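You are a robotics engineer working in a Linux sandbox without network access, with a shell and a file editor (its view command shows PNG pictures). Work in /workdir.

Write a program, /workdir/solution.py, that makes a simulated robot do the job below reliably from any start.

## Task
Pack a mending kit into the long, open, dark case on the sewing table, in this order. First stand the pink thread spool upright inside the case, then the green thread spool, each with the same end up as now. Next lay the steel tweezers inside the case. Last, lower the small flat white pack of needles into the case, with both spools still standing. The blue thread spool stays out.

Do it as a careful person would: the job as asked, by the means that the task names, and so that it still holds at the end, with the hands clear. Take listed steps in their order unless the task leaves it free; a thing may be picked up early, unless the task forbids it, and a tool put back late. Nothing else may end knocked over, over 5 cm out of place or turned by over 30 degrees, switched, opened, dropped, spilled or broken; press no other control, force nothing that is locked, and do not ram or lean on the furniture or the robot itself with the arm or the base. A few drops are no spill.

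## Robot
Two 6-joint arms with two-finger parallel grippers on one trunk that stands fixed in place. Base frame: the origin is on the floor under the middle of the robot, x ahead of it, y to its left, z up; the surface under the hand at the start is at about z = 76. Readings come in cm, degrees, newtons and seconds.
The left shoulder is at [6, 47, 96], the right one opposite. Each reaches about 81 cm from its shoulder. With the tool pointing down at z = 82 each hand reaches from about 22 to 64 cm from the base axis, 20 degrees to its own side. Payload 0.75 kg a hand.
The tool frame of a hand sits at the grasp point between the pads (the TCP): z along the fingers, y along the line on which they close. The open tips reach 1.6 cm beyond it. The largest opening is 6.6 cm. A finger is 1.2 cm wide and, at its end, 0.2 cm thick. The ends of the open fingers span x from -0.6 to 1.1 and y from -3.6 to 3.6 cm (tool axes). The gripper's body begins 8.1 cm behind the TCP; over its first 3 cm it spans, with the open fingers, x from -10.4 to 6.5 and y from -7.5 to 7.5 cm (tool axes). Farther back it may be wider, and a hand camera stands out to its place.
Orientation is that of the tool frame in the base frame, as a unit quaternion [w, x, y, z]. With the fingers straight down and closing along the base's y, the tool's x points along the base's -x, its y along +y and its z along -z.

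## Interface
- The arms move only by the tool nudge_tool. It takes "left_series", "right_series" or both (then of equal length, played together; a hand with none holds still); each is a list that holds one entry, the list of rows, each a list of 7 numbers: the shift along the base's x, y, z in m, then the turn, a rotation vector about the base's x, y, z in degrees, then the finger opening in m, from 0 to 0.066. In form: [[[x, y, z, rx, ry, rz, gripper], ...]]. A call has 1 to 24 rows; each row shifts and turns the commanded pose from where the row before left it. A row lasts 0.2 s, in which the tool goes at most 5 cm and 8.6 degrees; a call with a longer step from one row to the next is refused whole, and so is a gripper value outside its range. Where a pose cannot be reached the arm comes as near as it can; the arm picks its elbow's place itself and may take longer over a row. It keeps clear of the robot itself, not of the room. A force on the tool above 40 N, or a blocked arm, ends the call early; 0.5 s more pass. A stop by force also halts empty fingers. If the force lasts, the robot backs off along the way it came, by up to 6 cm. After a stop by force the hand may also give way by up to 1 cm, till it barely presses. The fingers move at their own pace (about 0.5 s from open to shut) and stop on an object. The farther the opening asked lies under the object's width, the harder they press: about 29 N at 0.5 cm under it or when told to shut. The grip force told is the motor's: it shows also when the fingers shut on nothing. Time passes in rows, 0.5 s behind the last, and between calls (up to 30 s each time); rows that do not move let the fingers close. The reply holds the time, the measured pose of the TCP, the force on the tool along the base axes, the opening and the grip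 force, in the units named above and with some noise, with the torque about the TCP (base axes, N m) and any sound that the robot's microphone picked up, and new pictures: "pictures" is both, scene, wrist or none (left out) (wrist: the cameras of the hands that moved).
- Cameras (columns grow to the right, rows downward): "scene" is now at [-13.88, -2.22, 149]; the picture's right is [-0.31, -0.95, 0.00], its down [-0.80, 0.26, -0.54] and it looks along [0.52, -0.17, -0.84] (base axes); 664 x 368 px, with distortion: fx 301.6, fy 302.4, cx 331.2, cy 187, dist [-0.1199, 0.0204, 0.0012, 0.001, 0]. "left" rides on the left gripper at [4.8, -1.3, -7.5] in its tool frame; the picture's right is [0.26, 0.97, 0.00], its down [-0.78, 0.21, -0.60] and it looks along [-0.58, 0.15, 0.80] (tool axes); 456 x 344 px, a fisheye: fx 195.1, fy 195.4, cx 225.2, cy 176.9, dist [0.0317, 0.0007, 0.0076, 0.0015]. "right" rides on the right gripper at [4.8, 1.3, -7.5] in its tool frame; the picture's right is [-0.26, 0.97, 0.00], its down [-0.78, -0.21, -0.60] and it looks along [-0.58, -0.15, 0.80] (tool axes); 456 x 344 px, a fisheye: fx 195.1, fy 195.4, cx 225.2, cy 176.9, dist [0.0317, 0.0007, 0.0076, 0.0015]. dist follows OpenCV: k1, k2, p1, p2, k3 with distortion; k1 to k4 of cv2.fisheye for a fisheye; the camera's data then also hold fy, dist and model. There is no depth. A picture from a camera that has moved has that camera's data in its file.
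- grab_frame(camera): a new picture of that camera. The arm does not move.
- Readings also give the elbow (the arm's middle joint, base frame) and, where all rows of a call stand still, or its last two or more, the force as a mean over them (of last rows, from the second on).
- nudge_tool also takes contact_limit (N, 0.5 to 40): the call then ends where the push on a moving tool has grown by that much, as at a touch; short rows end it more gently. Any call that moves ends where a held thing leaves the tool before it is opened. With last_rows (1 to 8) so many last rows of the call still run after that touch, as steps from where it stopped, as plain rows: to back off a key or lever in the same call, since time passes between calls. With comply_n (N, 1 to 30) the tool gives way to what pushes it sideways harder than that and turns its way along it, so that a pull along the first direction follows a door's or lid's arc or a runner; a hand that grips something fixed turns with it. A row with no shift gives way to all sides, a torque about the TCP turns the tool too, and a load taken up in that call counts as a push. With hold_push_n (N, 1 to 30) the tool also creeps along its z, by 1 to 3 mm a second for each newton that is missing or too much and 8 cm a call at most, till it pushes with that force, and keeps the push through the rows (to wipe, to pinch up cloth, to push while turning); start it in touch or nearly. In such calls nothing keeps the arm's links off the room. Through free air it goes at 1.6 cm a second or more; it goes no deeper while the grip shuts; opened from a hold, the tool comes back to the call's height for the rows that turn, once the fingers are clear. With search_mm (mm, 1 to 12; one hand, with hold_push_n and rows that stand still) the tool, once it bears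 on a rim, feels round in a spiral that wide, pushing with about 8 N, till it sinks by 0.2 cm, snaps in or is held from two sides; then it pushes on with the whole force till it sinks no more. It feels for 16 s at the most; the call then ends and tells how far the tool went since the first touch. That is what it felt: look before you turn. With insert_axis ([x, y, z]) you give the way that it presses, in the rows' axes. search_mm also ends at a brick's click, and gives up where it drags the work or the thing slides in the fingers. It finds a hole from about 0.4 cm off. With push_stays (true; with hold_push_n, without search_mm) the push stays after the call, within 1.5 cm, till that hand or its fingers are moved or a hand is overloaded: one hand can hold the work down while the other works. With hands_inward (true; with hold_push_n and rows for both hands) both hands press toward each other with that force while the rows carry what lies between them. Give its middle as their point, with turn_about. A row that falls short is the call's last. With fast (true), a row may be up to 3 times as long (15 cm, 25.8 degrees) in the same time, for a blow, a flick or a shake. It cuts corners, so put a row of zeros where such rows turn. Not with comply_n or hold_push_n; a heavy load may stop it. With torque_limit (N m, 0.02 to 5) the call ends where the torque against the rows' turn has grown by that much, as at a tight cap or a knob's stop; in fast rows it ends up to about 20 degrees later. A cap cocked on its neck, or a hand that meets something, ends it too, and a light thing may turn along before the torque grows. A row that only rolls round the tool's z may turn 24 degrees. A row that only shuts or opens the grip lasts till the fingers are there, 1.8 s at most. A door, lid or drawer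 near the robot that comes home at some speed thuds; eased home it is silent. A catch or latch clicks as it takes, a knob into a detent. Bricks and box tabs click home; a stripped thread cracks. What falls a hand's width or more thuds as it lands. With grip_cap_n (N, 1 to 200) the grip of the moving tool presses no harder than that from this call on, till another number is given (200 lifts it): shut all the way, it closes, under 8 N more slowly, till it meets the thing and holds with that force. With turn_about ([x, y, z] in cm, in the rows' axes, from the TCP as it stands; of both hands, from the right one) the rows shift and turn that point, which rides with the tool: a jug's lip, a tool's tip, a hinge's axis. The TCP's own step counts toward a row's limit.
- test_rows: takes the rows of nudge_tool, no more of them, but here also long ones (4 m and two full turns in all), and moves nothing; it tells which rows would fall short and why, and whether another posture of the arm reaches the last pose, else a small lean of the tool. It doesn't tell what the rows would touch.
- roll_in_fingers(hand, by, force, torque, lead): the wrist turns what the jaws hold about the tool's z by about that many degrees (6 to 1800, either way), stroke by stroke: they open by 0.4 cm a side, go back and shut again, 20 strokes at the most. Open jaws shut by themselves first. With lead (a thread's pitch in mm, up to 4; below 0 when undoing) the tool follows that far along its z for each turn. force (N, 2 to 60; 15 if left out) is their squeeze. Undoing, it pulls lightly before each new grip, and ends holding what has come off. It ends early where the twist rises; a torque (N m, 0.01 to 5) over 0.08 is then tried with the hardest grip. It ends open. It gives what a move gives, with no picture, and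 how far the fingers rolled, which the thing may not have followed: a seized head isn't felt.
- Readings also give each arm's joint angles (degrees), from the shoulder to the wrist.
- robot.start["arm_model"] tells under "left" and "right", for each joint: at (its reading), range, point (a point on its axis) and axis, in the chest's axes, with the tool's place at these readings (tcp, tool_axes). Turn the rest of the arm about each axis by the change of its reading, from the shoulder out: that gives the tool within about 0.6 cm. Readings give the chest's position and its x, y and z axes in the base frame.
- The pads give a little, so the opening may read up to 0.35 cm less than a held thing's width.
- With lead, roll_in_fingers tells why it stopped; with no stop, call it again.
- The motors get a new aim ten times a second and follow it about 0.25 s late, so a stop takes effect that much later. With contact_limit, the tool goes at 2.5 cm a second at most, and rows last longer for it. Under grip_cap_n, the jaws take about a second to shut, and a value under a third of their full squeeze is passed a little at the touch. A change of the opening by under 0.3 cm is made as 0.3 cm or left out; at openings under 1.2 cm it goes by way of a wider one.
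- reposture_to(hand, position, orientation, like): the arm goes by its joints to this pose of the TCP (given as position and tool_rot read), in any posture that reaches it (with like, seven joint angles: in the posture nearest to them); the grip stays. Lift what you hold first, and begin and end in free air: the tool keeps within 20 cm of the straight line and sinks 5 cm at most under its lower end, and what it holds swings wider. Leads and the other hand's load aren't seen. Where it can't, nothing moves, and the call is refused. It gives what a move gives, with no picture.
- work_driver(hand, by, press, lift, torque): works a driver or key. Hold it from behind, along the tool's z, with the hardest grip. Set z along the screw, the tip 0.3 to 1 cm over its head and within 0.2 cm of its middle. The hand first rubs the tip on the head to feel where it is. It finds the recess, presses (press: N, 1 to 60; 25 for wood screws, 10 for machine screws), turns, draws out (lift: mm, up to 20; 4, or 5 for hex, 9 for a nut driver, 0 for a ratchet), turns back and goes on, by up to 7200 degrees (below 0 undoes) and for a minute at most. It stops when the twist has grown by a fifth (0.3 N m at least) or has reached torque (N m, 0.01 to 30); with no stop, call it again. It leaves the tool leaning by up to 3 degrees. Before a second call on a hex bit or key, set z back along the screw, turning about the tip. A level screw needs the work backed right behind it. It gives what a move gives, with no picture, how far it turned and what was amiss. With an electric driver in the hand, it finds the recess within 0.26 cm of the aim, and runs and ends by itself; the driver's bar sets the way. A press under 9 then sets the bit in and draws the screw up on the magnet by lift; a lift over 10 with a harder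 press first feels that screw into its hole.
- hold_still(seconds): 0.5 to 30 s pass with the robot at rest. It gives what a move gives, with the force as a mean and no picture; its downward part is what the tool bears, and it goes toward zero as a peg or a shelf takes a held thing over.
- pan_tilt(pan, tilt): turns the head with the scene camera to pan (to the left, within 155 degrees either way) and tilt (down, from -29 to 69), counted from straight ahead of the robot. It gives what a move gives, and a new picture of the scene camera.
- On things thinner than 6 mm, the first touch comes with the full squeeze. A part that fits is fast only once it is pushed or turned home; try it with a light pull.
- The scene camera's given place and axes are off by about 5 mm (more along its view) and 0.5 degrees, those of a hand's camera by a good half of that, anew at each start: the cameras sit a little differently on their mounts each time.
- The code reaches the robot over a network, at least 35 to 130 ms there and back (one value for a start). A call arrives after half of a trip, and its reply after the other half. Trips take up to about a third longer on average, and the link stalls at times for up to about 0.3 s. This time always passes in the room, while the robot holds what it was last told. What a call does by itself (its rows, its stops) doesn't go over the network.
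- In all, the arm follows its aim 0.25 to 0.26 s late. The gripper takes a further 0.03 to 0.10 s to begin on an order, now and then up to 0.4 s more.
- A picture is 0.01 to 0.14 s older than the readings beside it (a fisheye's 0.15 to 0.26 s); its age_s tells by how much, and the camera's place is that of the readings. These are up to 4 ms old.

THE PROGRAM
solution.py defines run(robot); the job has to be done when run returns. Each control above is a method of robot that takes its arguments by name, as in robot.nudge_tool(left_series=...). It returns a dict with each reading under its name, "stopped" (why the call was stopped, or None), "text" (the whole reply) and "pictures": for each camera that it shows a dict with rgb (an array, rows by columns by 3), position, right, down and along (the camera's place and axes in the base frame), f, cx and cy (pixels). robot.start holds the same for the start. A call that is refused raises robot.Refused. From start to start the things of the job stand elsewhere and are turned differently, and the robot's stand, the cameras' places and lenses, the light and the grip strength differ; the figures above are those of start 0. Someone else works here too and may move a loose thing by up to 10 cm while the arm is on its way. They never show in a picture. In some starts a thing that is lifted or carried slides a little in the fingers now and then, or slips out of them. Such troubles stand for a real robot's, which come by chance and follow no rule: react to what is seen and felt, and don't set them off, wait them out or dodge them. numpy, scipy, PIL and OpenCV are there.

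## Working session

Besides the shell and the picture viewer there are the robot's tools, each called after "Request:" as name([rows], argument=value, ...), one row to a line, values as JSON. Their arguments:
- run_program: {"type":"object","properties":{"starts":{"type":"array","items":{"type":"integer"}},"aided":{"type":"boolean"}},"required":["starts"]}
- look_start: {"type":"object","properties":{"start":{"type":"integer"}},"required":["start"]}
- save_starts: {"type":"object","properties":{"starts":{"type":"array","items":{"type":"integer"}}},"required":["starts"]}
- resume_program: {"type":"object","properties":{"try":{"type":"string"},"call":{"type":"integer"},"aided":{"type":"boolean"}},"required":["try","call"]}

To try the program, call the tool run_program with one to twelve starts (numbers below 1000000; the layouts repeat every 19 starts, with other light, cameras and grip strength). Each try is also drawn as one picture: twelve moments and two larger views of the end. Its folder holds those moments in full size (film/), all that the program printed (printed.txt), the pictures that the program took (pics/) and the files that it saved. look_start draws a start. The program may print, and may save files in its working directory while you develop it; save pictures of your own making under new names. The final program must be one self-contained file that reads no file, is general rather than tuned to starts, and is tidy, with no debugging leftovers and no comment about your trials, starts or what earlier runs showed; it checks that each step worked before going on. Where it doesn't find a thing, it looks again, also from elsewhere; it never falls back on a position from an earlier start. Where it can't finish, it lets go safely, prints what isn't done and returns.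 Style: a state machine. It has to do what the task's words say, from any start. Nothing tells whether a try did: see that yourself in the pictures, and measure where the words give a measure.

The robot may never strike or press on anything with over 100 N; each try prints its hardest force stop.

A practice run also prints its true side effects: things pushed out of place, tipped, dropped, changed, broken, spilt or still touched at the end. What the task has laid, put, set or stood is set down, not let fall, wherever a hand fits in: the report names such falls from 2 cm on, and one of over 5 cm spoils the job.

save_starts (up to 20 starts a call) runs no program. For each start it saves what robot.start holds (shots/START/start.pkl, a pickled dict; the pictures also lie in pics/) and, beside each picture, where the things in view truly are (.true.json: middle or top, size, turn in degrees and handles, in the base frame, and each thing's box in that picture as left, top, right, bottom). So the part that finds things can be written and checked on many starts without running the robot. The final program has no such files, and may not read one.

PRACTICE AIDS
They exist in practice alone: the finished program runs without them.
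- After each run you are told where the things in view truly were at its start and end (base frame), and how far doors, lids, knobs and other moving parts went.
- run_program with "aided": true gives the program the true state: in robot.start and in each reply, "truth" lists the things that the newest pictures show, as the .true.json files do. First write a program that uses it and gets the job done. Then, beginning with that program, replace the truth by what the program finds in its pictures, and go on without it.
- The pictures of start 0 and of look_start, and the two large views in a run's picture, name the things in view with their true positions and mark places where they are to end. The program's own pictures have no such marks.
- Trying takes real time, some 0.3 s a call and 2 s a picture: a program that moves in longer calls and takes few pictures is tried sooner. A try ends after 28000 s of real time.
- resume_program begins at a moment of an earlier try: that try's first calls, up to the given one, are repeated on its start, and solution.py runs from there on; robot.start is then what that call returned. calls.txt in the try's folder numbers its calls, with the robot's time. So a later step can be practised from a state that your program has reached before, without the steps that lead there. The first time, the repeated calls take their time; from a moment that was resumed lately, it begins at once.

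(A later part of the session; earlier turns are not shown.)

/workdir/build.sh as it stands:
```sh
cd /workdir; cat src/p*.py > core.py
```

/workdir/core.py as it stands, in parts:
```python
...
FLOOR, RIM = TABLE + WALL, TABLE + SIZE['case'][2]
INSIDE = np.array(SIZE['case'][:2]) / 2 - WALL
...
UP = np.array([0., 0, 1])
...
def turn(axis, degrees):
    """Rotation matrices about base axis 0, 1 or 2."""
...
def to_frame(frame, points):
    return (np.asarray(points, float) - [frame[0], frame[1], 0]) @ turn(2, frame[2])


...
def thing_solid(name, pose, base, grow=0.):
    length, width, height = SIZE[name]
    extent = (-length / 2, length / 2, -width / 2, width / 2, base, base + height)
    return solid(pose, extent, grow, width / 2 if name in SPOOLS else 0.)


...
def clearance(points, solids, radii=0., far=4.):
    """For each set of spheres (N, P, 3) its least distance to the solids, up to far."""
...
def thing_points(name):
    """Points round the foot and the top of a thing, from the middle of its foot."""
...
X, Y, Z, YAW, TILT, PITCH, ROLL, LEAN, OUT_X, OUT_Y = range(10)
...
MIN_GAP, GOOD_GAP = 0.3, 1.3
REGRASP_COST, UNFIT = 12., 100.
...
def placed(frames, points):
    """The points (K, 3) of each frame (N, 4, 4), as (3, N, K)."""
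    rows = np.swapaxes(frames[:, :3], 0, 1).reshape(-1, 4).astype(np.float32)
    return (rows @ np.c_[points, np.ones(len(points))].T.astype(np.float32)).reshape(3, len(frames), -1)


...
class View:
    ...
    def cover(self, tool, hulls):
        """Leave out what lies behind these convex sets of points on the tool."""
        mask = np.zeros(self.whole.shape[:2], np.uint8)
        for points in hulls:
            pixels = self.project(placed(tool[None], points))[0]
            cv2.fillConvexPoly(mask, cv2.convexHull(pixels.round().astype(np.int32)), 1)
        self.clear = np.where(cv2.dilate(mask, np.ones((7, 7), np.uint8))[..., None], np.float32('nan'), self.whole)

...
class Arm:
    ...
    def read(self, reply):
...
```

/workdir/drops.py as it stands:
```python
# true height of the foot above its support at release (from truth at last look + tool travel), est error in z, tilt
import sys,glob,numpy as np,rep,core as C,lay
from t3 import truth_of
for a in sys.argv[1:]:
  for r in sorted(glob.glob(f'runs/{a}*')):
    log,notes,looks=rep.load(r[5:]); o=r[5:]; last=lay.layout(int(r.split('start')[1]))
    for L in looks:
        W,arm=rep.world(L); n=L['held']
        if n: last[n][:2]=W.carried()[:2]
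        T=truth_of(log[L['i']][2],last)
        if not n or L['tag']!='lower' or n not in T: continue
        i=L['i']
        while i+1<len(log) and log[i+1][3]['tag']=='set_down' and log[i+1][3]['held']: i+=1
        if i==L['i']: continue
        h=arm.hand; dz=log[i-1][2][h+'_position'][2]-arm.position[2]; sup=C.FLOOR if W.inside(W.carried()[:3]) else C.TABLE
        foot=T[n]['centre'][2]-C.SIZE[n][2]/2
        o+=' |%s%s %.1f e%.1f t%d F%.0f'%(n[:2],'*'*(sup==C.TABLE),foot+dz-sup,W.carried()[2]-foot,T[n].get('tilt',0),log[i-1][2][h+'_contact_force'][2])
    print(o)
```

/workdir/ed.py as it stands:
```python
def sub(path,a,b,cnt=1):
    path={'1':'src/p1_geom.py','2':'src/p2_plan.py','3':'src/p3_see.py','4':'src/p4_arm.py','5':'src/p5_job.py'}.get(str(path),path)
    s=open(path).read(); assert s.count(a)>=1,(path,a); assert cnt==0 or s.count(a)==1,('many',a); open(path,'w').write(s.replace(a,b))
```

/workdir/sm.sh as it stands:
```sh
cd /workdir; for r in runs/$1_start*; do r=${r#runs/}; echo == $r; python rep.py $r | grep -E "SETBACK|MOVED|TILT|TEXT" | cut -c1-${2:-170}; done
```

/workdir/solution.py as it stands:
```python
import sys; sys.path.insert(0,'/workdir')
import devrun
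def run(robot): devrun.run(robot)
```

Request:
run_program(starts=[59,43,46,47,48,49,50,56], aided=true)

```text
start 59: the program ran to its end; ended at 212 s after 112 calls; force stops 0; side effects: none; picture: runs/016_start59/film.png
truly, at the start (base frame, cm): thread spool middle [53.7, 74.7, 78.1], turned 48.0 degrees; thread spool middle [68.4, 33.7, 78.1], turned -97.0 degrees; tweezers middle [44.5, 56.9, 76.4], turned -29.0 degrees; black case of eyelet boxes middle [73.3, 60.5, 80.3], turned -32.0 degrees; sealed pack of machine needles middle [59.6, 47.9, 76.4], turned -105.0 degrees; reverse lever middle [35.6, 77.7, 89.2], turned to -0.0 degrees (shut 0.0, open 22.0); handwheel middle [50.0, 74.4, 93.5], turned to 0.0 degrees (shut 0.0, open 360.0); lamp key middle [46.5, 81.6, 102.5], slid to -0.0 (shut 0.0, open 0.3); seam key middle [41.1, 87.0, 102.5], slid to -0.0 (shut 0.0, open 0.3); stitch length dial middle [29.8, 84.6, 89.2], turned to 90.0 degrees (shut 0.0, open 180.0); winder latch middle [35.0, 89.9, 100.3], turned to 0.0 degrees (shut 0.0, open 48.0)
truly, at the end (base frame, cm): thread spool middle [70.0, 66.7, 78.5], turned -34.0 degrees; eyelet case top [73.6, 60.6, 76.4], turned -33.0 degrees; thread spool middle [65.4, 64.8, 78.5], turned -27.0 degrees; tweezers middle [73.8, 61.9, 76.8], turned 161.0 degrees; black case of eyelet boxes middle [73.6, 60.6, 80.3], turned -33.0 degrees; sealed pack of machine needles middle [71.3, 61.6, 77.4], turned -37.0 degrees; reverse lever middle [35.6, 77.7, 89.2], turned to -0.0 degrees (shut 0.0, open 22.0); handwheel middle [50.0, 74.4, 93.5], turned to 0.0 degrees (shut 0.0, open 360.0); stitch length dial middle [29.8, 84.6, 89.2], turned to 90.0 degrees (shut 0.0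, open 180.0)
truly, parts that move: reverse lever turns from 0 (shut) to 22 (open) degrees: -0 at the start, -0 to -0 on the way, -0 at the end; handwheel turns from 0 (shut) to 360 (open) degrees: 0 at the start, 0 to 0 on the way, 0 at the end; lamp key slides from 0 (shut) to 3 (open) mm: -0 at the start, -0 to -0 on the way, -0 at the end; seam key slides from 0 (shut) to 3 (open) mm: -0 at the start, -0 to -0 on the way, -0 at the end; stitch length dial turns from 0 (shut) to 180 (open) degrees: 90 at the start, 90 to 90 on the way, 90 at the end; winder latch turns from 0 (shut) to 48 (open) degrees: 0 at the start, 0 to 0 on the way, 0 at the end; main switch turns from 0 (shut) to 180 (open) degrees: 180 at the start, 180 to 180 on the way, 180 at the end; knee lifter turns from 0 (shut) to 18 (open) degrees: -0 at the start, -0 to -0 on the way, -0 at the end
Setback: no room in the case for the needle pack
The kit is packed.

start 43: the program ran to its end; ended at 221 s after 111 calls; force stops 0; side effects: none; picture: runs/016_start43/film.png
truly, at the start (base frame, cm): thread spool middle [47.9, 23.0, 78.1], turned -164.0 degrees; thread spool middle [42.5, -12.8, 78.1], turned 162.0 degrees; tweezers middle [33.0, 18.5, 76.4], turned 6.0 degrees; black case of eyelet boxes middle [53.2, 0.0, 80.3], turned -90.0 degrees; sealed pack of machine needles middle [42.7, 5.1, 76.4], turned -129.0 degrees; handwheel middle [48.0, 27.3, 93.5], turned to 0.0 degrees (shut 0.0, open 360.0); lamp key middle [50.6, 34.8, 102.5], slid to -0.0 (shut 0.0, open 0.3); tack key middle [50.6, 38.6, 102.5], slid to -0.0 (shut 0.0, open 0.3); reverse lever middle [40.1, 39.7, 89.2], turned to -0.0 degrees (shut 0.0, open 22.0); seam key middle [50.6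, 42.5, 102.5], slid to -0.0 (shut 0.0, open 0.3); thread spool middle [57.2, -23.0, 78.1], turned -90.0 degrees; winder latch middle [48.3, 48.8, 100.3], turned to 0.0 degrees (shut 0.0, open 48.0); table drawer middle [43.6, -6.0, 66.3], slid to 0.0 (shut 0.0, open 25.0); stitch length dial middle [40.9, 48.8, 89.2], turned to 90.0 degrees (shut 0.0, open 180.0); winder spindle middle [50.0, 52.5, 99.6], turned to 0.0 degrees (shut 0.0, open 360.0); switch box plug middle [73.7, -16.0, 84.0], turned -90.0 degrees
truly, at the end (base frame, cm): thread spool middle [55.5, 4.2, 78.5], turned 110.0 degrees; eyelet case top [53.2, 0.0, 76.4], turned -90.0 degrees; thread spool middle [55.6, -3.8, 78.5], turned -149.0 degrees; tweezers middle [52.7, 8.8, 76.8], turned 86.0 degrees; black case of eyelet boxes middle [53.2, 0.0, 80.3], turned -90.0 degrees; sealed pack of machine needles middle [54.0, 8.6, 77.4], turned -107.0 degrees; winder latch middle [48.3, 48.8, 100.3], turned to 0.0 degrees (shut 0.0, open 48.0); winder spindle middle [50.0, 52.5, 99.6], turned to 0.0 degrees (shut 0.0, open 360.0); seam key middle [50.6, 42.5, 102.5], slid to -0.0 (shut 0.0, open 0.3); stitch length dial middle [40.9, 48.8, 89.2], turned to 90.0 degrees (shut 0.0, open 180.0); tack key middle [50.6, 38.6, 102.5], slid to -0.0 (shut 0.0, open 0.3); reverse lever middle [40.1, 39.7, 89.2], turned to -0.0 degrees (shut 0.0, open 22.0); lamp key middle [50.6, 34.8, 102.5], slid to -0.0 (shut 0.0, open 0.3); foot pressure screw middle [49.8, 71.3, 101.9], turned to 135.0 degrees (shut 0.0, open 270.0); handwheel middle [48.0, 27.3, 93.5], turned to 0.0 degrees (shut 0.0, open 360.0)
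truly, parts that move: handwheel turns from 0 (shut) to 360 (open) degrees: 0 at the start, 0 to 0 on the way, 0 at the end; lamp key slides from 0 (shut) to 3 (open) mm: -0 at the start, -0 to -0 on the way, -0 at the end; tack key slides from 0 (shut) to 3 (open) mm: -0 at the start, -0 to -0 on the way, -0 at the end; reverse lever turns from 0 (shut) to 22 (open) degrees: -0 at the start, -0 to -0 on the way, -0 at the end; seam key slides from 0 (shut) to 3 (open) mm: -0 at the start, -0 to -0 on the way, -0 at the end; winder latch turns from 0 (shut) to 48 (open) degrees: 0 at the start, 0 to 0 on the way, 0 at the end; table drawer slides from 0 (shut) to 250 (open) mm: 0 at the start, 0 to 0 on the way, 0 at the end; stitch length dial turns from 0 (shut) to 180 (open) degrees: 90 at the start, 90 to 90 on the way, 90 at the end
The kit is packed.

start 46: the program ran to its end; ended at 256 s after 121 calls; force stops 0; side effects: none; picture: runs/016_start46/film.png
truly, at the start (base frame, cm): thread spool middle [36.5, 13.0, 78.1], turned -161.0 degrees; thread spool middle [30.4, -10.8, 78.1], turned 107.0 degrees; tweezers middle [38.6, 25.4, 76.4], turned -79.0 degrees; black case of eyelet boxes middle [54.2, 1.3, 80.3], turned -86.0 degrees; sealed pack of machine needles middle [28.9, 5.3, 76.4], turned -177.0 degrees; handwheel middle [48.0, 27.3, 93.5], turned to 0.0 degrees (shut 0.0, open 360.0); lamp key middle [50.6, 34.8, 102.5], slid to -0.0 (shut 0.0, open 0.3); tack key middle [50.6, 38.6, 102.5], slid to -0.0 (shut 0.0, open 0.3); reverse lever middle [40.1, 39.7, 89.2], turned to -0.0 degrees (shut 0.0, open 22.0); seam key middle [50.6, 42.5, 102.5], slid to -0.0 (shut 0.0, open 0.3); winder latch middle [48.3,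 48.8, 100.3], turned to 0.0 degrees (shut 0.0, open 48.0); stitch length dial middle [40.9, 48.8, 89.2], turned to 90.0 degrees (shut 0.0, open 180.0); main switch middle [64.5, 22.0, 82.6], turned to 180.0 degrees (shut 0.0, open 180.0); winder spindle middle [50.0, 52.5, 99.6], turned to 0.0 degrees (shut 0.0, open 360.0); thread spool middle [55.9, -23.0, 78.1], turned -90.0 degrees; table drawer middle [43.6, -6.0, 66.3], slid to 0.0 (shut 0.0, open 25.0)
truly, at the end (base frame, cm): thread spool middle [56.2, 5.6, 78.5], turned 150.0 degrees; eyelet case top [54.2, 1.3, 76.4], turned -86.0 degrees; thread spool middle [56.5, -4.0, 78.5], turned -113.0 degrees; tweezers middle [53.4, 8.8, 76.8], turned 87.0 degrees; black case of eyelet boxes middle [54.2, 1.3, 80.3], turned -86.0 degrees; sealed pack of machine needles middle [55.1, 11.1, 77.3], turned 90.0 degrees; winder latch middle [48.3, 48.8, 100.3], turned to 0.0 degrees (shut 0.0, open 48.0); pre-tension nut middle [41.3, 67.5, 98.0], turned to 135.0 degrees (shut 0.0, open 270.0); winder spindle middle [50.0, 52.5, 99.6], turned to 0.0 degrees (shut 0.0, open 360.0); seam key middle [50.6, 42.5, 102.5], slid to -0.0 (shut 0.0, open 0.3); stitch length dial middle [40.9, 48.8, 89.2], turned to 90.0 degrees (shut 0.0, open 180.0); tack key middle [50.6, 38.6, 102.5], slid to -0.0 (shut 0.0, open 0.3); reverse lever middle [40.1, 39.7, 89.2], turned to -0.0 degrees (shut 0.0, open 22.0); lamp key middle [50.6, 34.8, 102.5], slid to -0.0 (shut 0.0, open 0.3); foot pressure screw middle [49.8, 71.3, 101.9], turned to 135.0 degrees (shut 0.0, open 270.0); tension nut middle [42.1, 67.6, 87.7], turned to 135.0 degrees (shut 0.0, open 270.0)
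truly, parts that move: handwheel turns from 0 (shut) to 360 (open) degrees: 0 at the start, 0 to 0 on the way, 0 at the end; lamp key slides from 0 (shut) to 3 (open) mm: -0 at the start, -0 to -0 on the way, -0 at the end; tack key slides from 0 (shut) to 3 (open) mm: -0 at the start, -0 to -0 on the way, -0 at the end; reverse lever turns from 0 (shut) to 22 (open) degrees: -0 at the start, -0 to -0 on the way, -0 at the end; seam key slides from 0 (shut) to 3 (open) mm: -0 at the start, -0 to -0 on the way, -0 at the end; winder latch turns from 0 (shut) to 48 (open) degrees: 0 at the start, 0 to 0 on the way, 0 at the end; stitch length dial turns from 0 (shut) to 180 (open) degrees: 90 at the start, 90 to 90 on the way, 90 at the end; main switch turns from 0 (shut) to 180 (open) degrees: 180 at the start, 180 to 180 on the way, 180 at the end
Setback: the pink spool is not where it was
The kit is packed.

start 47: the program ran to its end; ended at 329 s after 167 calls; force stops 0; side effects: none; picture: runs/016_start47/film.png
truly, at the start (base frame, cm): thread spool middle [54.7, 23.2, 78.1], turned 35.0 degrees; thread spool middle [43.2, -6.6, 78.1], turned -18.0 degrees; tweezers middle [31.3, 18.6, 76.4], turned 112.0 degrees; black case of eyelet boxes middle [56.1, 0.2, 80.3], turned -98.0 degrees; sealed pack of machine needles middle [37.8, -14.7, 76.4], turned -39.0 degrees; handwheel middle [48.0, 27.3, 93.5], turned to 0.0 degrees (shut 0.0, open 360.0); lamp key middle [50.6, 34.8, 102.5], slid to -0.0 (shut 0.0, open 0.3); tack key middle [50.6, 38.6, 102.5], slid to -0.0 (shut 0.0, open 0.3); thread spool middle [56.6, -23.0, 78.1], turned -90.0 degrees; reverse lever middle [40.1, 39.7, 89.2], turned to -0.0 degrees (shut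 0.0, open 22.0); table drawer middle [43.6, -6.0, 66.3], slid to 0.0 (shut 0.0, open 25.0); seam key middle [50.6, 42.5, 102.5], slid to -0.0 (shut 0.0, open 0.3); winder latch middle [48.3, 48.8, 100.3], turned to 0.0 degrees (shut 0.0, open 48.0); switch box plug middle [73.7, -16.0, 84.0], turned -90.0 degrees; stitch length dial middle [40.9, 48.8, 89.2], turned to 90.0 degrees (shut 0.0, open 180.0); switch box cord middle [69.2, -1.3, 76.7]
truly, at the end (base frame, cm): thread spool middle [59.3, 4.6, 78.5], turned -16.0 degrees; eyelet case top [56.1, 0.2, 76.4], turned -98.0 degrees; thread spool middle [59.4, 9.9, 78.5], turned 9.0 degrees; tweezers middle [54.7, -8.0, 76.8], turned 83.0 degrees; black case of eyelet boxes middle [56.1, 0.2, 80.3], turned -98.0 degrees; sealed pack of machine needles middle [55.0, -9.4, 77.5], turned -96.0 degrees; winder latch middle [48.3, 48.8, 100.3], turned to 0.0 degrees (shut 0.0, open 48.0); pre-tension nut middle [41.3, 67.5, 98.0], turned to 135.0 degrees (shut 0.0, open 270.0); winder spindle middle [50.0, 52.5, 99.6], turned to 0.0 degrees (shut 0.0, open 360.0); seam key middle [50.6, 42.5, 102.5], slid to -0.0 (shut 0.0, open 0.3); stitch length dial middle [40.9, 48.8, 89.2], turned to 90.0 degrees (shut 0.0, open 180.0); tack key middle [50.6, 38.6, 102.5], slid to -0.0 (shut 0.0, open 0.3); reverse lever middle [40.1, 39.7, 89.2], turned to -0.0 degrees (shut 0.0, open 22.0); lamp key middle [50.6, 34.8, 102.5], slid to -0.0 (shut 0.0, open 0.3); foot pressure screw middle [49.8, 71.3, 101.9], turned to 135.0 degrees (shut 0.0, open 270.0); handwheel middle [48.0, 27.3, 93.5], turned to 0.0 degrees (shut 0.0, open 360.0)
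truly, parts that move: handwheel turns from 0 (shut) to 360 (open) degrees: 0 at the start, 0 to 0 on the way, 0 at the end; lamp key slides from 0 (shut) to 3 (open) mm: -0 at the start, -0 to -0 on the way, -0 at the end; tack key slides from 0 (shut) to 3 (open) mm: -0 at the start, -0 to -0 on the way, -0 at the end; reverse lever turns from 0 (shut) to 22 (open) degrees: -0 at the start, -0 to -0 on the way, -0 at the end; table drawer slides from 0 (shut) to 250 (open) mm: 0 at the start, 0 to 0 on the way, 0 at the end; seam key slides from 0 (shut) to 3 (open) mm: -0 at the start, -0 to -0 on the way, -0 at the end; winder latch turns from 0 (shut) to 48 (open) degrees: 0 at the start, 0 to 0 on the way, 0 at the end; stitch length dial turns from 0 (shut) to 180 (open) degrees: 90 at the start, 90 to 90 on the way, 90 at the end
The kit is packed.

start 48: the program ran to its end; ended at 223 s after 111 calls; force stops 0; side effects: none; picture: runs/016_start48/film.png
truly, at the start (base frame, cm): thread spool middle [41.3, 6.6, 78.1], turned -25.0 degrees; thread spool middle [37.2, -25.6, 78.1], turned -146.0 degrees; tweezers middle [30.0, 0.9, 76.4], turned -120.0 degrees; black case of eyelet boxes middle [52.8, -0.9, 80.3], turned -85.0 degrees; sealed pack of machine needles middle [29.7, -24.9, 76.4], turned -164.0 degrees; handwheel middle [48.0, 17.3, 93.5], turned to 0.0 degrees (shut 0.0, open 360.0); lamp key middle [50.6, 24.8, 102.5], slid to -0.0 (shut 0.0, open 0.3); reverse lever middle [40.1, 29.7, 89.2], turned to -0.0 degrees (shut 0.0, open 22.0); seam key middle [50.6, 32.5, 102.5], slid to -0.0 (shut 0.0, open 0.3); winder latch middle [48.3, 38.8, 100.3], turned to 0.0 degrees (shut 0.0, open 48.0); stitch length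 dial middle [40.9, 38.8, 89.2], turned to 90.0 degrees (shut 0.0, open 180.0); main switch middle [64.5, 12.0, 82.6], turned to 180.0 degrees (shut 0.0, open 180.0); winder spindle middle [50.0, 42.5, 99.6], turned to 0.0 degrees (shut 0.0, open 360.0); thread spool middle [54.5, -33.0, 78.1], turned -90.0 degrees; thread cone middle [76.5, 4.5, 92.9], turned -90.0 degrees; table drawer middle [43.6, -16.0, 66.3], slid to 0.0 (shut 0.0, open 25.0)
truly, at the end (base frame, cm): thread spool middle [53.5, 5.9, 78.5], turned -53.0 degrees; eyelet case top [52.8, -0.9, 76.4], turned -85.0 degrees; thread spool middle [55.7, -10.6, 78.5], turned 7.0 degrees; tweezers middle [53.9, -5.8, 76.8], turned -109.0 degrees; black case of eyelet boxes middle [52.8, -0.9, 80.3], turned -85.0 degrees; sealed pack of machine needles middle [52.5, -2.7, 77.3], turned 93.0 degrees; pre-tension nut middle [41.3, 57.5, 98.0], turned to 135.0 degrees (shut 0.0, open 270.0); foot pressure screw middle [49.8, 61.3, 101.9], turned to 135.0 degrees (shut 0.0, open 270.0); winder latch middle [48.3, 38.8, 100.3], turned to 0.0 degrees (shut 0.0, open 48.0); winder spindle middle [50.0, 42.5, 99.6], turned to 0.0 degrees (shut 0.0, open 360.0); tension nut middle [42.0, 57.6, 87.7], turned to 135.0 degrees (shut 0.0, open 270.0); stitch length dial middle [40.9, 38.8, 89.2], turned to 90.0 degrees (shut 0.0, open 180.0); seam key middle [50.6, 32.5, 102.5], slid to -0.0 (shut 0.0, open 0.3); tack key middle [50.6, 28.7, 102.5], slid to -0.0 (shut 0.0, open 0.3); reverse lever middle [40.1, 29.7, 89.2], turned to -0.0 degrees (shut 0.0, open 22.0); lamp key middle [50.6, 24.8, 102.5], slid to -0.0 (shut 0.0, open 0.3)
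truly, parts that move: handwheel turns from 0 (shut) to 360 (open) degrees: 0 at the start, 0 to 0 on the way, 0 at the end; lamp key slides from 0 (shut) to 3 (open) mm: -0 at the start, -0 to -0 on the way, -0 at the end; reverse lever turns from 0 (shut) to 22 (open) degrees: -0 at the start, -0 to -0 on the way, -0 at the end; seam key slides from 0 (shut) to 3 (open) mm: -0 at the start, -0 to -0 on the way, -0 at the end; winder latch turns from 0 (shut) to 48 (open) degrees: 0 at the start, 0 to 0 on the way, 0 at the end; stitch length dial turns from 0 (shut) to 180 (open) degrees: 90 at the start, 90 to 90 on the way, 90 at the end; main switch turns from 0 (shut) to 180 (open) degrees: 180 at the start, 180 to 180 on the way, 180 at the end; winder spindle turns from 0 (shut) to 360 (open) degrees: 0 at the start, 0 to 0 on the way, 0 at the end
The kit is packed.

start 49: the program ran to its end; ended at 308 s after 141 calls; force stops 0; side effects: none; picture: runs/016_start49/film.png
truly, at the start (base frame, cm): thread spool middle [46.0, 16.4, 78.1], turned 131.0 degrees; thread spool middle [29.9, -24.7, 78.1], turned 56.0 degrees; tweezers middle [27.0, 15.3, 76.4], turned 133.0 degrees; black case of eyelet boxes middle [51.5, -5.9, 80.3], turned -86.0 degrees; sealed pack of machine needles middle [36.7, -15.4, 76.4], turned 16.0 degrees; handwheel middle [43.0, 22.3, 93.5], turned to 0.0 degrees (shut 0.0, open 360.0); lamp key middle [45.6, 29.8, 102.5], slid to -0.0 (shut 0.0, open 0.3); tack key middle [45.6, 33.7, 102.5], slid to -0.0 (shut 0.0, open 0.3); reverse lever middle [35.1, 34.7, 89.2], turned to -0.0 degrees (shut 0.0, open 22.0); seam key middle [45.6, 37.5, 102.5], slid to -0.0 (shut 0.0, open 0.3); main switch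 middle [59.5, 17.0, 82.6], turned to 180.0 degrees (shut 0.0, open 180.0); winder latch middle [43.3, 43.8, 100.3], turned to 0.0 degrees (shut 0.0, open 48.0); thread spool middle [55.0, -30.0, 78.1], turned -90.0 degrees; stitch length dial middle [35.9, 43.8, 89.2], turned to 90.0 degrees (shut 0.0, open 180.0); winder spindle middle [45.0, 47.5, 99.6], turned to 0.0 degrees (shut 0.0, open 360.0); thread cone middle [71.5, 9.5, 92.9], turned -90.0 degrees
truly, at the end (base frame, cm): thread spool middle [49.9, -14.9, 78.5], turned -31.0 degrees; eyelet case top [51.5, -5.9, 76.4], turned -86.0 degrees; thread spool middle [54.0, -14.0, 78.5], turned -155.0 degrees; tweezers middle [50.7, 2.3, 76.8], turned -85.0 degrees; black case of eyelet boxes middle [51.5, -5.9, 80.3], turned -86.0 degrees; sealed pack of machine needles middle [52.2, -7.5, 76.8], turned 97.0 degrees; pre-tension nut middle [36.3, 62.5, 98.0], turned to 135.0 degrees (shut 0.0, open 270.0); winder latch middle [43.3, 43.8, 100.3], turned to 0.0 degrees (shut 0.0, open 48.0); winder spindle middle [45.0, 47.5, 99.6], turned to 0.0 degrees (shut 0.0, open 360.0); seam key middle [45.6, 37.5, 102.5], slid to -0.0 (shut 0.0, open 0.3); foot pressure screw middle [44.8, 66.3, 101.9], turned to 135.0 degrees (shut 0.0, open 270.0); stitch length dial middle [35.9, 43.8, 89.2], turned to 90.0 degrees (shut 0.0, open 180.0); tack key middle [45.6, 33.7, 102.5], slid to -0.0 (shut 0.0, open 0.3); tension nut middle [37.0, 62.6, 87.7], turned to 135.0 degrees (shut 0.0, open 270.0); reverse lever middle [35.1, 34.7, 89.2], turned to -0.0 degrees (shut 0.0, open 22.0); lamp key middle [45.6, 29.8, 102.5], slid to -0.0 (shut 0.0, open 0.3)
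truly, parts that move: handwheel turns from 0 (shut) to 360 (open) degrees: 0 at the start, 0 to 0 on the way, 0 at the end; lamp key slides from 0 (shut) to 3 (open) mm: -0 at the start, -0 to -0 on the way, -0 at the end; tack key slides from 0 (shut) to 3 (open) mm: -0 at the start, -0 to -0 on the way, -0 at the end; reverse lever turns from 0 (shut) to 22 (open) degrees: -0 at the start, -0 to -0 on the way, -0 at the end; seam key slides from 0 (shut) to 3 (open) mm: -0 at the start, -0 to -0 on the way, -0 at the end; main switch turns from 0 (shut) to 180 (open) degrees: 180 at the start, 180 to 180 on the way, 180 at the end; winder latch turns from 0 (shut) to 48 (open) degrees: 0 at the start, 0 to 0 on the way, 0 at the end; stitch length dial turns from 0 (shut) to 180 (open) degrees: 90 at the start, 90 to 90 on the way, 90 at the end
The kit is packed.

start 50: the program ran to its end; ended at 273 s after 123 calls; force stops 0; side effects: none; picture: runs/016_start50/film.png
truly, at the start (base frame, cm): thread spool middle [47.5, 25.2, 78.1], turned -104.0 degrees; eyelet case top [45.0, 6.5, 76.4], turned 173.0 degrees; thread spool middle [50.8, -8.1, 78.1], turned 78.0 degrees; tweezers middle [32.2, 21.1, 76.4], turned -23.0 degrees; black case of eyelet boxes middle [45.0, 6.5, 80.3], turned 173.0 degrees; sealed pack of machine needles middle [42.0, -12.8, 76.4], turned -78.0 degrees; handwheel middle [48.0, 27.3, 93.5], turned to 0.0 degrees (shut 0.0, open 360.0); lamp key middle [50.6, 34.8, 102.5], slid to -0.0 (shut 0.0, open 0.3); tack key middle [50.6, 38.7, 102.5], slid to -0.0 (shut 0.0, open 0.3); reverse lever middle [40.1, 39.7, 89.2], turned to -0.0 degrees (shut 0.0, open 22.0); thread spool middle [55.4, -23.0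, 78.1], turned -90.0 degrees; winder latch middle [48.3, 48.8, 100.3], turned to 0.0 degrees (shut 0.0, open 48.0); stitch length dial middle [40.9, 48.8, 89.2], turned to 90.0 degrees (shut 0.0, open 180.0); table drawer middle [43.6, -6.0, 66.3], slid to 0.0 (shut 0.0, open 25.0); winder spindle middle [50.0, 52.5, 99.6], turned to 0.0 degrees (shut 0.0, open 360.0); switch box plug middle [73.7, -16.0, 84.0], turned -90.0 degrees
truly, at the end (base frame, cm): thread spool middle [52.9, 3.8, 78.5], turned 38.0 degrees; eyelet case top [45.0, 6.5, 76.4], turned 173.0 degrees; thread spool middle [42.0, 9.2, 78.5], turned 67.0 degrees; tweezers middle [48.4, 6.2, 76.8], turned 4.0 degrees; black case of eyelet boxes middle [45.0, 6.5, 80.3], turned 173.0 degrees; sealed pack of machine needles middle [34.9, 8.9, 76.8], turned -4.0 degrees; winder latch middle [48.3, 48.8, 100.3], turned to 0.0 degrees (shut 0.0, open 48.0); winder spindle middle [50.0, 52.5, 99.6], turned to 0.0 degrees (shut 0.0, open 360.0); seam key middle [50.6, 42.5, 102.5], slid to -0.0 (shut 0.0, open 0.3); stitch length dial middle [40.9, 48.8, 89.2], turned to 90.0 degrees (shut 0.0, open 180.0); tack key middle [50.6, 38.7, 102.5], slid to -0.0 (shut 0.0, open 0.3); reverse lever middle [40.1, 39.7, 89.2], turned to -0.0 degrees (shut 0.0, open 22.0); lamp key middle [50.6, 34.8, 102.5], slid to -0.0 (shut 0.0, open 0.3); foot pressure screw middle [49.8, 71.3, 101.9], turned to 135.0 degrees (shut 0.0, open 270.0); handwheel middle [48.0, 27.3, 93.5], turned to 0.0 degrees (shut 0.0, open 360.0)
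truly, parts that move: handwheel turns from 0 (shut) to 360 (open) degrees: 0 at the start, 0 to 0 on the way, 0 at the end; lamp key slides from 0 (shut) to 3 (open) mm: -0 at the start, -0 to -0 on the way, -0 at the end; tack key slides from 0 (shut) to 3 (open) mm: -0 at the start, -0 to -0 on the way, -0 at the end; reverse lever turns from 0 (shut) to 22 (open) degrees: -0 at the start, -0 to -0 on the way, -0 at the end; winder latch turns from 0 (shut) to 48 (open) degrees: 0 at the start, 0 to 0 on the way, 0 at the end; stitch length dial turns from 0 (shut) to 180 (open) degrees: 90 at the start, 90 to 90 on the way, 90 at the end; table drawer slides from 0 (shut) to 250 (open) mm: 0 at the start, 0 to 0 on the way, 0 at the end; winder spindle turns from 0 (shut) to 360 (open) degrees: 0 at the start, 0 to 0 on the way, 0 at the end
Setback: the needle pack is not where it was
The kit is packed.

start 56: the program ran to its end; ended at 245 s after 120 calls; force stops 1, the hardest at 40 N; side effects: none; picture: runs/016_start56/film.png
truly, at the start (base frame, cm): thread spool middle [46.7, 18.9, 78.1], turned 9.0 degrees; eyelet case top [52.7, -4.4, 76.4], turned 110.0 degrees; thread spool middle [34.0, -17.9, 78.1], turned -24.0 degrees; tweezers middle [33.2, 19.2, 76.4], turned -106.0 degrees; black case of eyelet boxes middle [52.7, -4.4, 80.3], turned 110.0 degrees; sealed pack of machine needles middle [33.8, -0.4, 76.4], turned 50.0 degrees; handwheel middle [53.0, 22.3, 93.5], turned to 0.0 degrees (shut 0.0, open 360.0); lamp key middle [55.6, 29.8, 102.5], slid to -0.0 (shut 0.0, open 0.3); reverse lever middle [45.1, 34.7, 89.2], turned to -0.0 degrees (shut 0.0, open 22.0); tack key middle [55.6, 33.6, 102.5], slid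 to -0.0 (shut 0.0, open 0.3); seam key middle [55.6, 37.5, 102.5], slid to -0.0 (shut 0.0, open 0.3); winder latch middle [53.3, 43.8, 100.3], turned to 0.0 degrees (shut 0.0, open 48.0); stitch length dial middle [45.9, 43.8, 89.2], turned to 90.0 degrees (shut 0.0, open 180.0); winder spindle middle [55.0, 47.5, 99.6], turned to 0.0 degrees (shut 0.0, open 360.0); main switch middle [69.5, 17.0, 82.6], turned to 180.0 degrees (shut 0.0, open 180.0); table drawer middle [48.6, -11.0, 66.3], slid to 0.0 (shut 0.0, open 25.0)
truly, at the end (base frame, cm): thread spool middle [51.6, 5.0, 78.5], turned 14.0 degrees; eyelet case top [52.7, -4.4, 76.4], turned 110.0 degrees; thread spool middle [54.4, -2.9, 78.5], turned 133.0 degrees; tweezers middle [50.5, -0.6, 76.8], turned -74.0 degrees; black case of eyelet boxes middle [52.7, -4.4, 80.3], turned 110.0 degrees; sealed pack of machine needles middle [55.5, -10.5, 76.8], turned 105.0 degrees; pre-tension nut middle [46.3, 62.5, 98.0], turned to 135.0 degrees (shut 0.0, open 270.0); winder latch middle [53.3, 43.8, 100.3], turned to 0.0 degrees (shut 0.0, open 48.0); stitch length dial middle [45.9, 43.8, 89.2], turned to 90.0 degrees (shut 0.0, open 180.0); winder spindle middle [55.0, 47.5, 99.6], turned to 0.0 degrees (shut 0.0, open 360.0); foot pressure screw middle [54.8, 66.3, 101.9], turned to 135.0 degrees (shut 0.0, open 270.0); seam key middle [55.6, 37.5, 102.5], slid to -0.0 (shut 0.0, open 0.3); reverse lever middle [45.1, 34.7, 89.2], turned to -0.0 degrees (shut 0.0, open 22.0); tack key middle [55.6, 33.6, 102.5], slid to -0.0 (shut 0.0, open 0.3); lamp key middle [55.6, 29.8, 102.5], slid to -0.0 (shut 0.0, open 0.3)
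truly, parts that move: handwheel turns from 0 (shut) to 360 (open) degrees: 0 at the start, 0 to 0 on the way, 0 at the end; lamp key slides from 0 (shut) to 3 (open) mm: -0 at the start, -0 to -0 on the way, -0 at the end; reverse lever turns from 0 (shut) to 22 (open) degrees: -0 at the start, -0 to -0 on the way, -0 at the end; tack key slides from 0 (shut) to 3 (open) mm: -0 at the start, -0 to -0 on the way, -0 at the end; seam key slides from 0 (shut) to 3 (open) mm: -0 at the start, -0 to -0 on the way, -0 at the end; winder latch turns from 0 (shut) to 48 (open) degrees: 0 at the start, 0 to 0 on the way, 0 at the end; stitch length dial turns from 0 (shut) to 180 (open) degrees: 90 at the start, 90 to 90 on the way, 90 at the end; winder spindle turns from 0 (shut) to 360 (open) degrees: 0 at the start, 0 to 0 on the way, 0 at the end
The kit is packed.
```

```bash
cd /workdir && cp v015.py solution.py && sh sm.sh 016; python drops.py 016; cat tplan.py two.sh
```

```text
== 016_start43
110 #24 insp l |gre 82% 0.95 (0.0 0.3) |pin 100% 1.00 (0.1 0.1) |pac 100% 1.00 (0.4 0.1 -1) TILT12 |twe 100% 0.92 (0.2 -0.1 179)
== 016_start46
 11 #5 desc l |pin 100% -0.02/0.75 (-0.2 0.5) pink MOVED [ 2.7 -9.  -5.4]
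 11 SETBACK in descend the pink spool is not where it was
119 #27 insp l |gre 100% 0.99 (-0.6 0.5) |pin 100% 1.00 (-0.6 0.3) |pac 100% 1.00 (-0.6 0.3 1) TILT11 |twe 100% 0.89 (-0.7 0.2 -180)
== 016_start47
166 #36 insp r |gre 92% 0.68/0.69 (-0.4 -0.3) |pin 100% 1.00 (-0.2 0.1) |pac 100% 0.98 (-0.1 -0.1 1) TILT16 |twe 100% 0.84/0.57 (-0.1 0.0 0)
== 016_start48
110 #23 insp r |gre 100% 1.00 (-0.2 0.0) |pin 100% 1.00 (-0.0 -0.0) |pac 100% 1.00 (0.1 0.1 0) TILT9 |twe 100% 0.87 (-0.2 -0.0 0)
== 016_start49
== 016_start50
 88 SETBACK in descend the needle pack is not where it was
 94 #23 sear r |pac 100% 0.26/1.00 (0.1 -0.1 -0) pack MOVED [ 5.   8.4  3.8]
== 016_start56
== 016_start59
 84 SETBACK in plan no room in the case for the needle pack
111 #25 insp l |gre 100% 1.00 (0.2 -0.8) |pin 100% 1.00 (0.1 -0.7) |pac 80% 1.00 (0.4 -0.4 -1) TILT12 |twe 100% 0.74/0.62 (0.2 -0.8 180)
016_start43 |pi 0.1 e0.0 t2 F6 |gr 0.0 e0.2 t3 F5 |tw 0.4 e-0.1 t4 F4 |pa 1.0 e-0.0 t10 F4
016_start46 |pi -0.1 e0.1 t1 F6 |gr 0.0 e0.3 t6 F7 |tw 0.1 e0.3 t3 F5 |pa 0.9 e-0.0 t17 F3
016_start47 |pi* 0.0 e-0.1 t2 F9 |pi -0.0 e0.1 t1 F7 |gr 0.0 e0.0 t1 F7 |tw* -0.0 e-0.0 t0 F8 |tw 0.6 e0.3 t6 F6 |pa 1.3 e-0.0 t30 F2
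016_start48 |pi -0.1 e0.2 t0 F7 |gr 0.0 e0.2 t3 F8 |tw 2.0 e0.1 t20 F6 |pa 1.2 e-0.2 t22 F2
016_start49 |pi* -0.0 e0.1 t1 F11 |pi -0.0 e0.0 t2 F9 |gr 0.0 e0.2 t2 F7 |tw 0.2 e0.4 t8 F2 |pa 0.2 e0.1 t4 F5
016_start50 |pi 0.2 e-0.1 t10 F8 |gr 0.0 e0.2 t1 F6 |tw 0.2 e0.2 t3 F6 |pa 0.3 e0.0 t7 F6
016_start56 |pi -0.0 e0.4 t1 F9 |gr -0.0 e0.3 t2 F4 |tw 1.2 e0.2 t12 F4 |pa 0.2 e0.0 t6 F6
016_start59 |pi 0.3 e-0.3 t16 F3 |gr 0.0 e0.2 t6 F5 |tw 1.8 e0.2 t15 F6 |pa 1.5 e0.1 t17 F6
import sys,time,numpy as np,core as C
from lay import layout
np.set_printoptions(precision=1,suppress=True,linewidth=170,sign=' ')
def one(L,rng,verbose=True):
    L=dict(L); placed={}; out=[]
    fixed=C.fixed_solids(L['machine'],0.3)
    for i,name in enumerate(C.ORDER):
        t0=time.time(); choices={}; G={}; hands={}
        def table(skip): return fixed+[C.thing_solid(n,L[n],C.TABLE,.1) for n in L if n not in skip and n!='machine' and n not in placed]
        for k,n in enumerate(C.ORDER[i:]):
            G[n]={(h,t):v for h in C.HANDS for t,v in C.table_holds(n,h,np.array([*L[n][:2],C.TABLE,L[n][2]]),table(C.ORDER[i:i+k+1]),rng).items()}
            m=min([g[0] for g in G[n].values()]+[50])
            R=[C.case_holds(n,h,L['case'],fixed+C.case_walls(L['case'])+[C.thing_solid(p,placed[p],C.FLOOR,.15) for p in placed],{t:min(G[n].get((h,t),[np.inf])[0]-m,C.REGRASP_COST) for t in C.TILTS},rng) for h in C.HANDS]
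            choices[n]=np.vstack([r[0] for r in R]),np.concatenate([r[1] for r in R]); hands[n]=['left']*len(R[0][1])+['right']*len(R[1][1])
        if not hands[name]: out.append(f'{name}: NO PLACE'); continue
        k=C.choose_place(choices,rng); hand=hands[name][k]; hold=choices[name][0][k]
        g=G[name].get((hand,hold[C.TILT])); s=''
        if not G[name]: s='NO GRIP'
        elif g is None or g[0]>C.REGRASP_COST+min(x[0] for x in G[name].values()):
            grip,put=C.plan_regrasp(name,{a:b[0] for a,b in G[name].items()},(hand,hold[C.TILT]),C.table_spots(name,L['machine'],table([name]),L[name]),table([name]),rng)
            s=f'RE {grip[0][0]}{grip[1]:.0f} g{G[name][grip][0]:.0f}' if grip else 'NO REGRASP'
        else: s=f'g{g[0]:.0f}'
        uv=C.to_frame(L['case'],hold[:3])
        out.append(f'{name[:2]} {hand[0]}{hold[C.TILT]:.0f} ({uv[0]:.0f},{uv[1]:.0f},{C.wrap(hold[3]-L["case"][2],180):.0f},{C.rise(name,hold)+hold[2]-C.FLOOR:.1f}) c{choices[name][1][k]:.0f} {s}'+(f' [{C.DBG:.0f} {time.time()-t0:.0f}s]' if i==0 else ''))
        placed[name]=hold[[0,1,3]]
    return ' | '.join(out)
if __name__=='__main__':
    for s in map(int,sys.argv[1:]): print(s,one(layout(s),np.random.default_rng(0)),flush=True)
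export OMP_NUM_THREADS=1 OPENBLAS_NUM_THREADS=1
cd /workdir; python $1 $2 > /tmp/a.txt 2>&1 & python $1 $3 > /tmp/b.txt 2>&1; wait; cat /tmp/a.txt /tmp/b.txt
```

View /workdir/runs/016_start43/film.png

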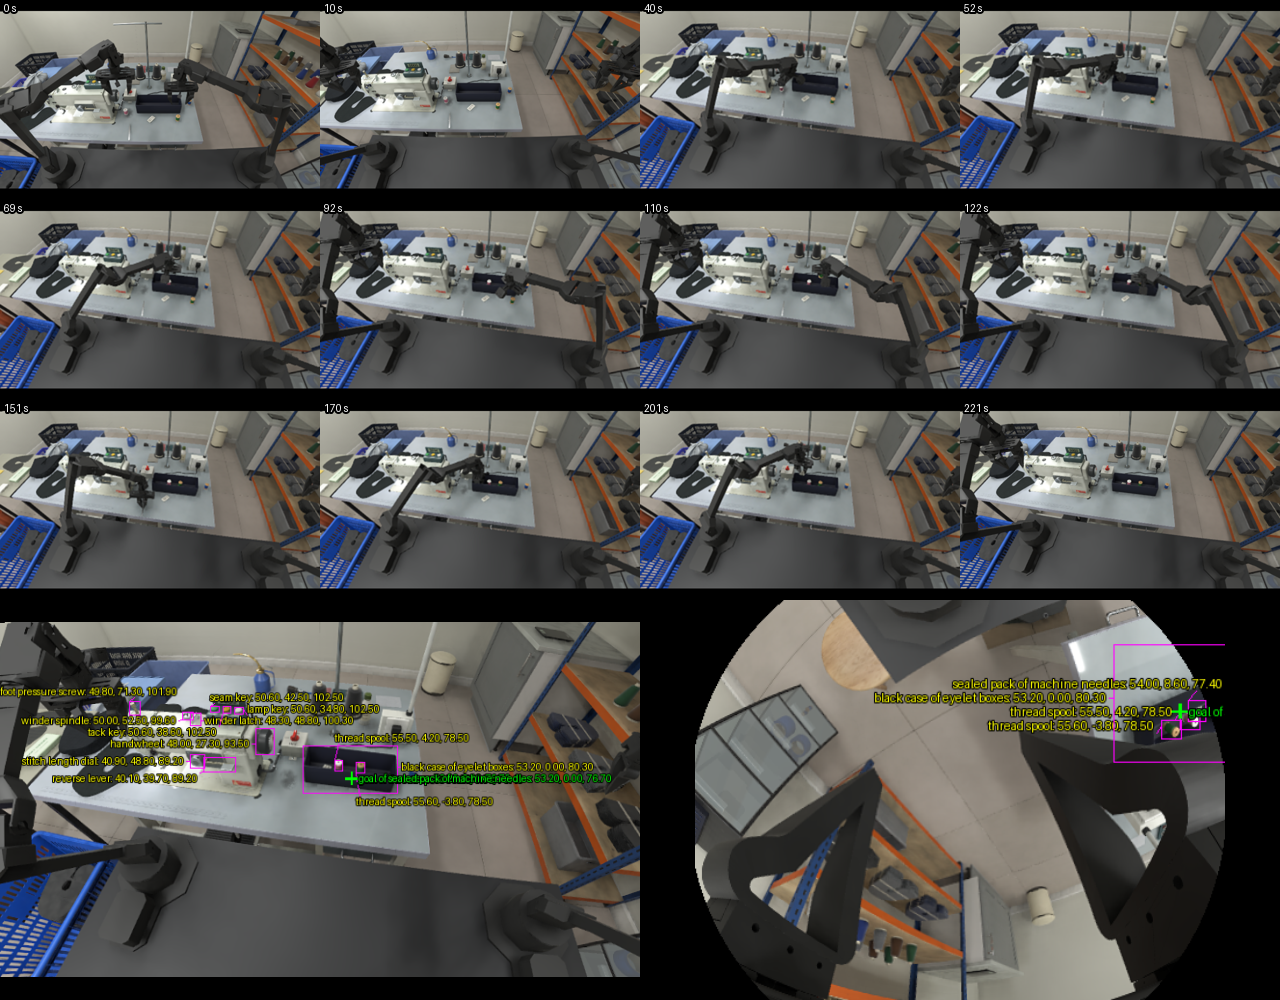

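```bash
cd /workdir && cat > /tmp/e.py <<'EOF'
from ed import sub
sub(2, """REGRASP_COST, UNFIT = 12., 100.""", """REGRASP_COST, STACKING_COST, UNFIT = 12., 35., 100.""")
sub(2, """def gap_cost(gaps):""", """def footprint(name, holds):
    \"\"\"For each hold, points on the floor of the case that the thing will cover.\"\"\"
    points = thing_points(name)
    points = np.vstack([points, points * [1, 0, 1]]) * [1, 1, 0]
    return points @ np.swapaxes(turn(2, holds[:, YAW]), -1, -2) + holds[:, None, :3] * [1, 1, 0] + (FLOOR + 0.4) * UP


def stacking_cost(name, holds, solids):
    \"\"\"A thing should come to lie on the floor of the case, not on another thing.\"\"\"
    return STACKING_COST * np.clip(1 - 2 * clearance(footprint(name, holds), solids, far=0.5), 0, 1)


def gap_cost(gaps):""")
sub(2, """    costs[alive] = (posture + detour + roughness + gap_cost(gaps).sum(1))[alive]
    return costs""", """    costs[alive] = (posture + detour + roughness + gap_cost(gaps).sum(1))[alive]
    if np.any(holds[:, Z] > FLOOR):
        costs[alive] += stacking_cost(name, holds[alive], solids)
    return costs""")
sub(2, """        footprint = thing_points(name) @ np.swapaxes(turn(2, holds[:, YAW]), -1, -2) + holds[:, None, :3]
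        holds = holds[np.all(np.abs(to_frame(case, footprint)[..., :2]) < INSIDE - 0.5, axis=(1, 2))]""",
"""        holds = holds[np.all(np.abs(to_frame(case, footprint(name, holds))[..., :2]) < INSIDE - 0.5, axis=(1, 2))]""")
sub(2, """    return gap_cost(np.array([
        clearance(points, [thing_solid(first, hold[[X, Y, YAW]], FLOOR, 0.15)], far=GOOD_GAP)
        for hold in first_holds]))""", """    lying = [[thing_solid(first, hold[[X, Y, YAW]], FLOOR, 0.15)] for hold in first_holds]
    return np.array([gap_cost(clearance(points, solids, far=GOOD_GAP)) + stacking_cost(second, second_holds, solids)
                     for solids in lying])""")
EOF
cp core.py v016.py; python /tmp/e.py && sh build.sh && python - <<'EOF'
import re
s=open('/workdir/tplan.py').read()
s=s.replace("""c{choices[name][1][k]:.0f} {s}'""","""c{choices[name][1][k]:.0f} {s}'+' OVER%.0f'%ov*bool(ov)""").replace("        uv=C.to_frame","        ov=C.stacking_cost(name,hold[None],[C.thing_solid(p,placed[p],C.FLOOR,.15) for p in placed])[0]\n        uv=C.to_frame")
open('/workdir/tplan.py','w').write(s)
EOF
time bash two.sh tplan.py "2 5 8 9 10" "0 1 3 11 12 18"
```

```text
2 pi l-30 (-4,3,70,0.0) c21 RE l-15 g9 [281 6s] | gr l-15 (-9,1,70,0.0) c6 g2 | tw l30 (-6,-1,5,3.2) c77 g2 OVER9 | pack: NO PLACE
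5 pi l-25 (-3,2,72,0.0) c5 g4 [32 7s] | gr r-25 (11,3,68,0.0) c7 g1 | tw l-15 (-8,-0,-1,0.4) c6 g0 | pa r0 (3,0,-89,0.9) c18 RE l20 g0
8 pi l-25 (-5,2,88,0.0) c2 g0 [30 8s] | gr r-20 (10,1,86,0.0) c2 g0 | tw l0 (-9,-1,-2,0.9) c11 g5 | pa r-20 (1,0,-85,1.4) c15 g1
9 pi l-30 (-4,3,72,0.0) c18 g11 [72 8s] | gr r-20 (10,2,87,0.0) c3 g0 | tw l-10 (-8,-0,4,1.5) c25 g0 | pa r-10 (3,1,-79,1.7) c34 g0
10 pi r-20 (8,2,78,0.0) c2 g1 [33 8s] | gr r5 (9,-1,90,0.0) c3 g0 | tw l15 (-7,1,9,1.0) c10 g0 | pa r5 (2,-1,-87,0.8) c11 g0
0 pi l-15 (-8,2,89,0.0) c1 g0 [5 11s] | gr r-15 (-9,-2,84,0.0) c0 g0 | tw l0 (7,-0,10,0.2) c3 g0 | pa r0 (-2,1,-88,0.2) c2 g0
1 pi r-15 (-3,2,84,0.0) c1 g0 [11 8s] | gr r-20 (-2,-2,-82,0.0) c2 g0 | tw r20 (6,-0,-2,0.6) c5 g1 | pa r-15 (-10,1,-90,0.3) c2 g0
3 pi l-15 (2,2,82,0.0) c1 g0 [10 12s] | gr r-10 (2,-2,90,0.0) c1 g0 | tw l10 (-6,-0,-1,0.4) c4 g0 | pa r0 (9,0,-89,0.2) c1 g0
11 pi r0 (9,2,89,0.0) c14 RE l-15 g1 [27 11s] | gr r-10 (9,-2,86,0.0) c2 g0 | tw l-20 (-8,-0,3,0.7) c9 g0 | pa r-5 (2,0,-89,0.2) c1 g0
12 pi l-20 (2,2,87,0.0) c6 g8 [22 11s] | gr l-20 (2,-3,80,0.0) c14 RE r15 g0 | tw l15 (-6,0,1,0.3) c3 g1 | pa r-5 (9,-1,88,0.5) c5 g0
18 pi r-20 (-10,-3,83,0.0) c15 RE l-15 g0 [26 7s] | gr r-25 (4,-2,-79,0.0) c3 g0 | tw l-5 (8,0,-4,0.5) c5 g0 | pa r-5 (-3,-1,90,0.4) c3 g0
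real	2m21.803s
user	3m48.708s
sys	0m1.173s
```

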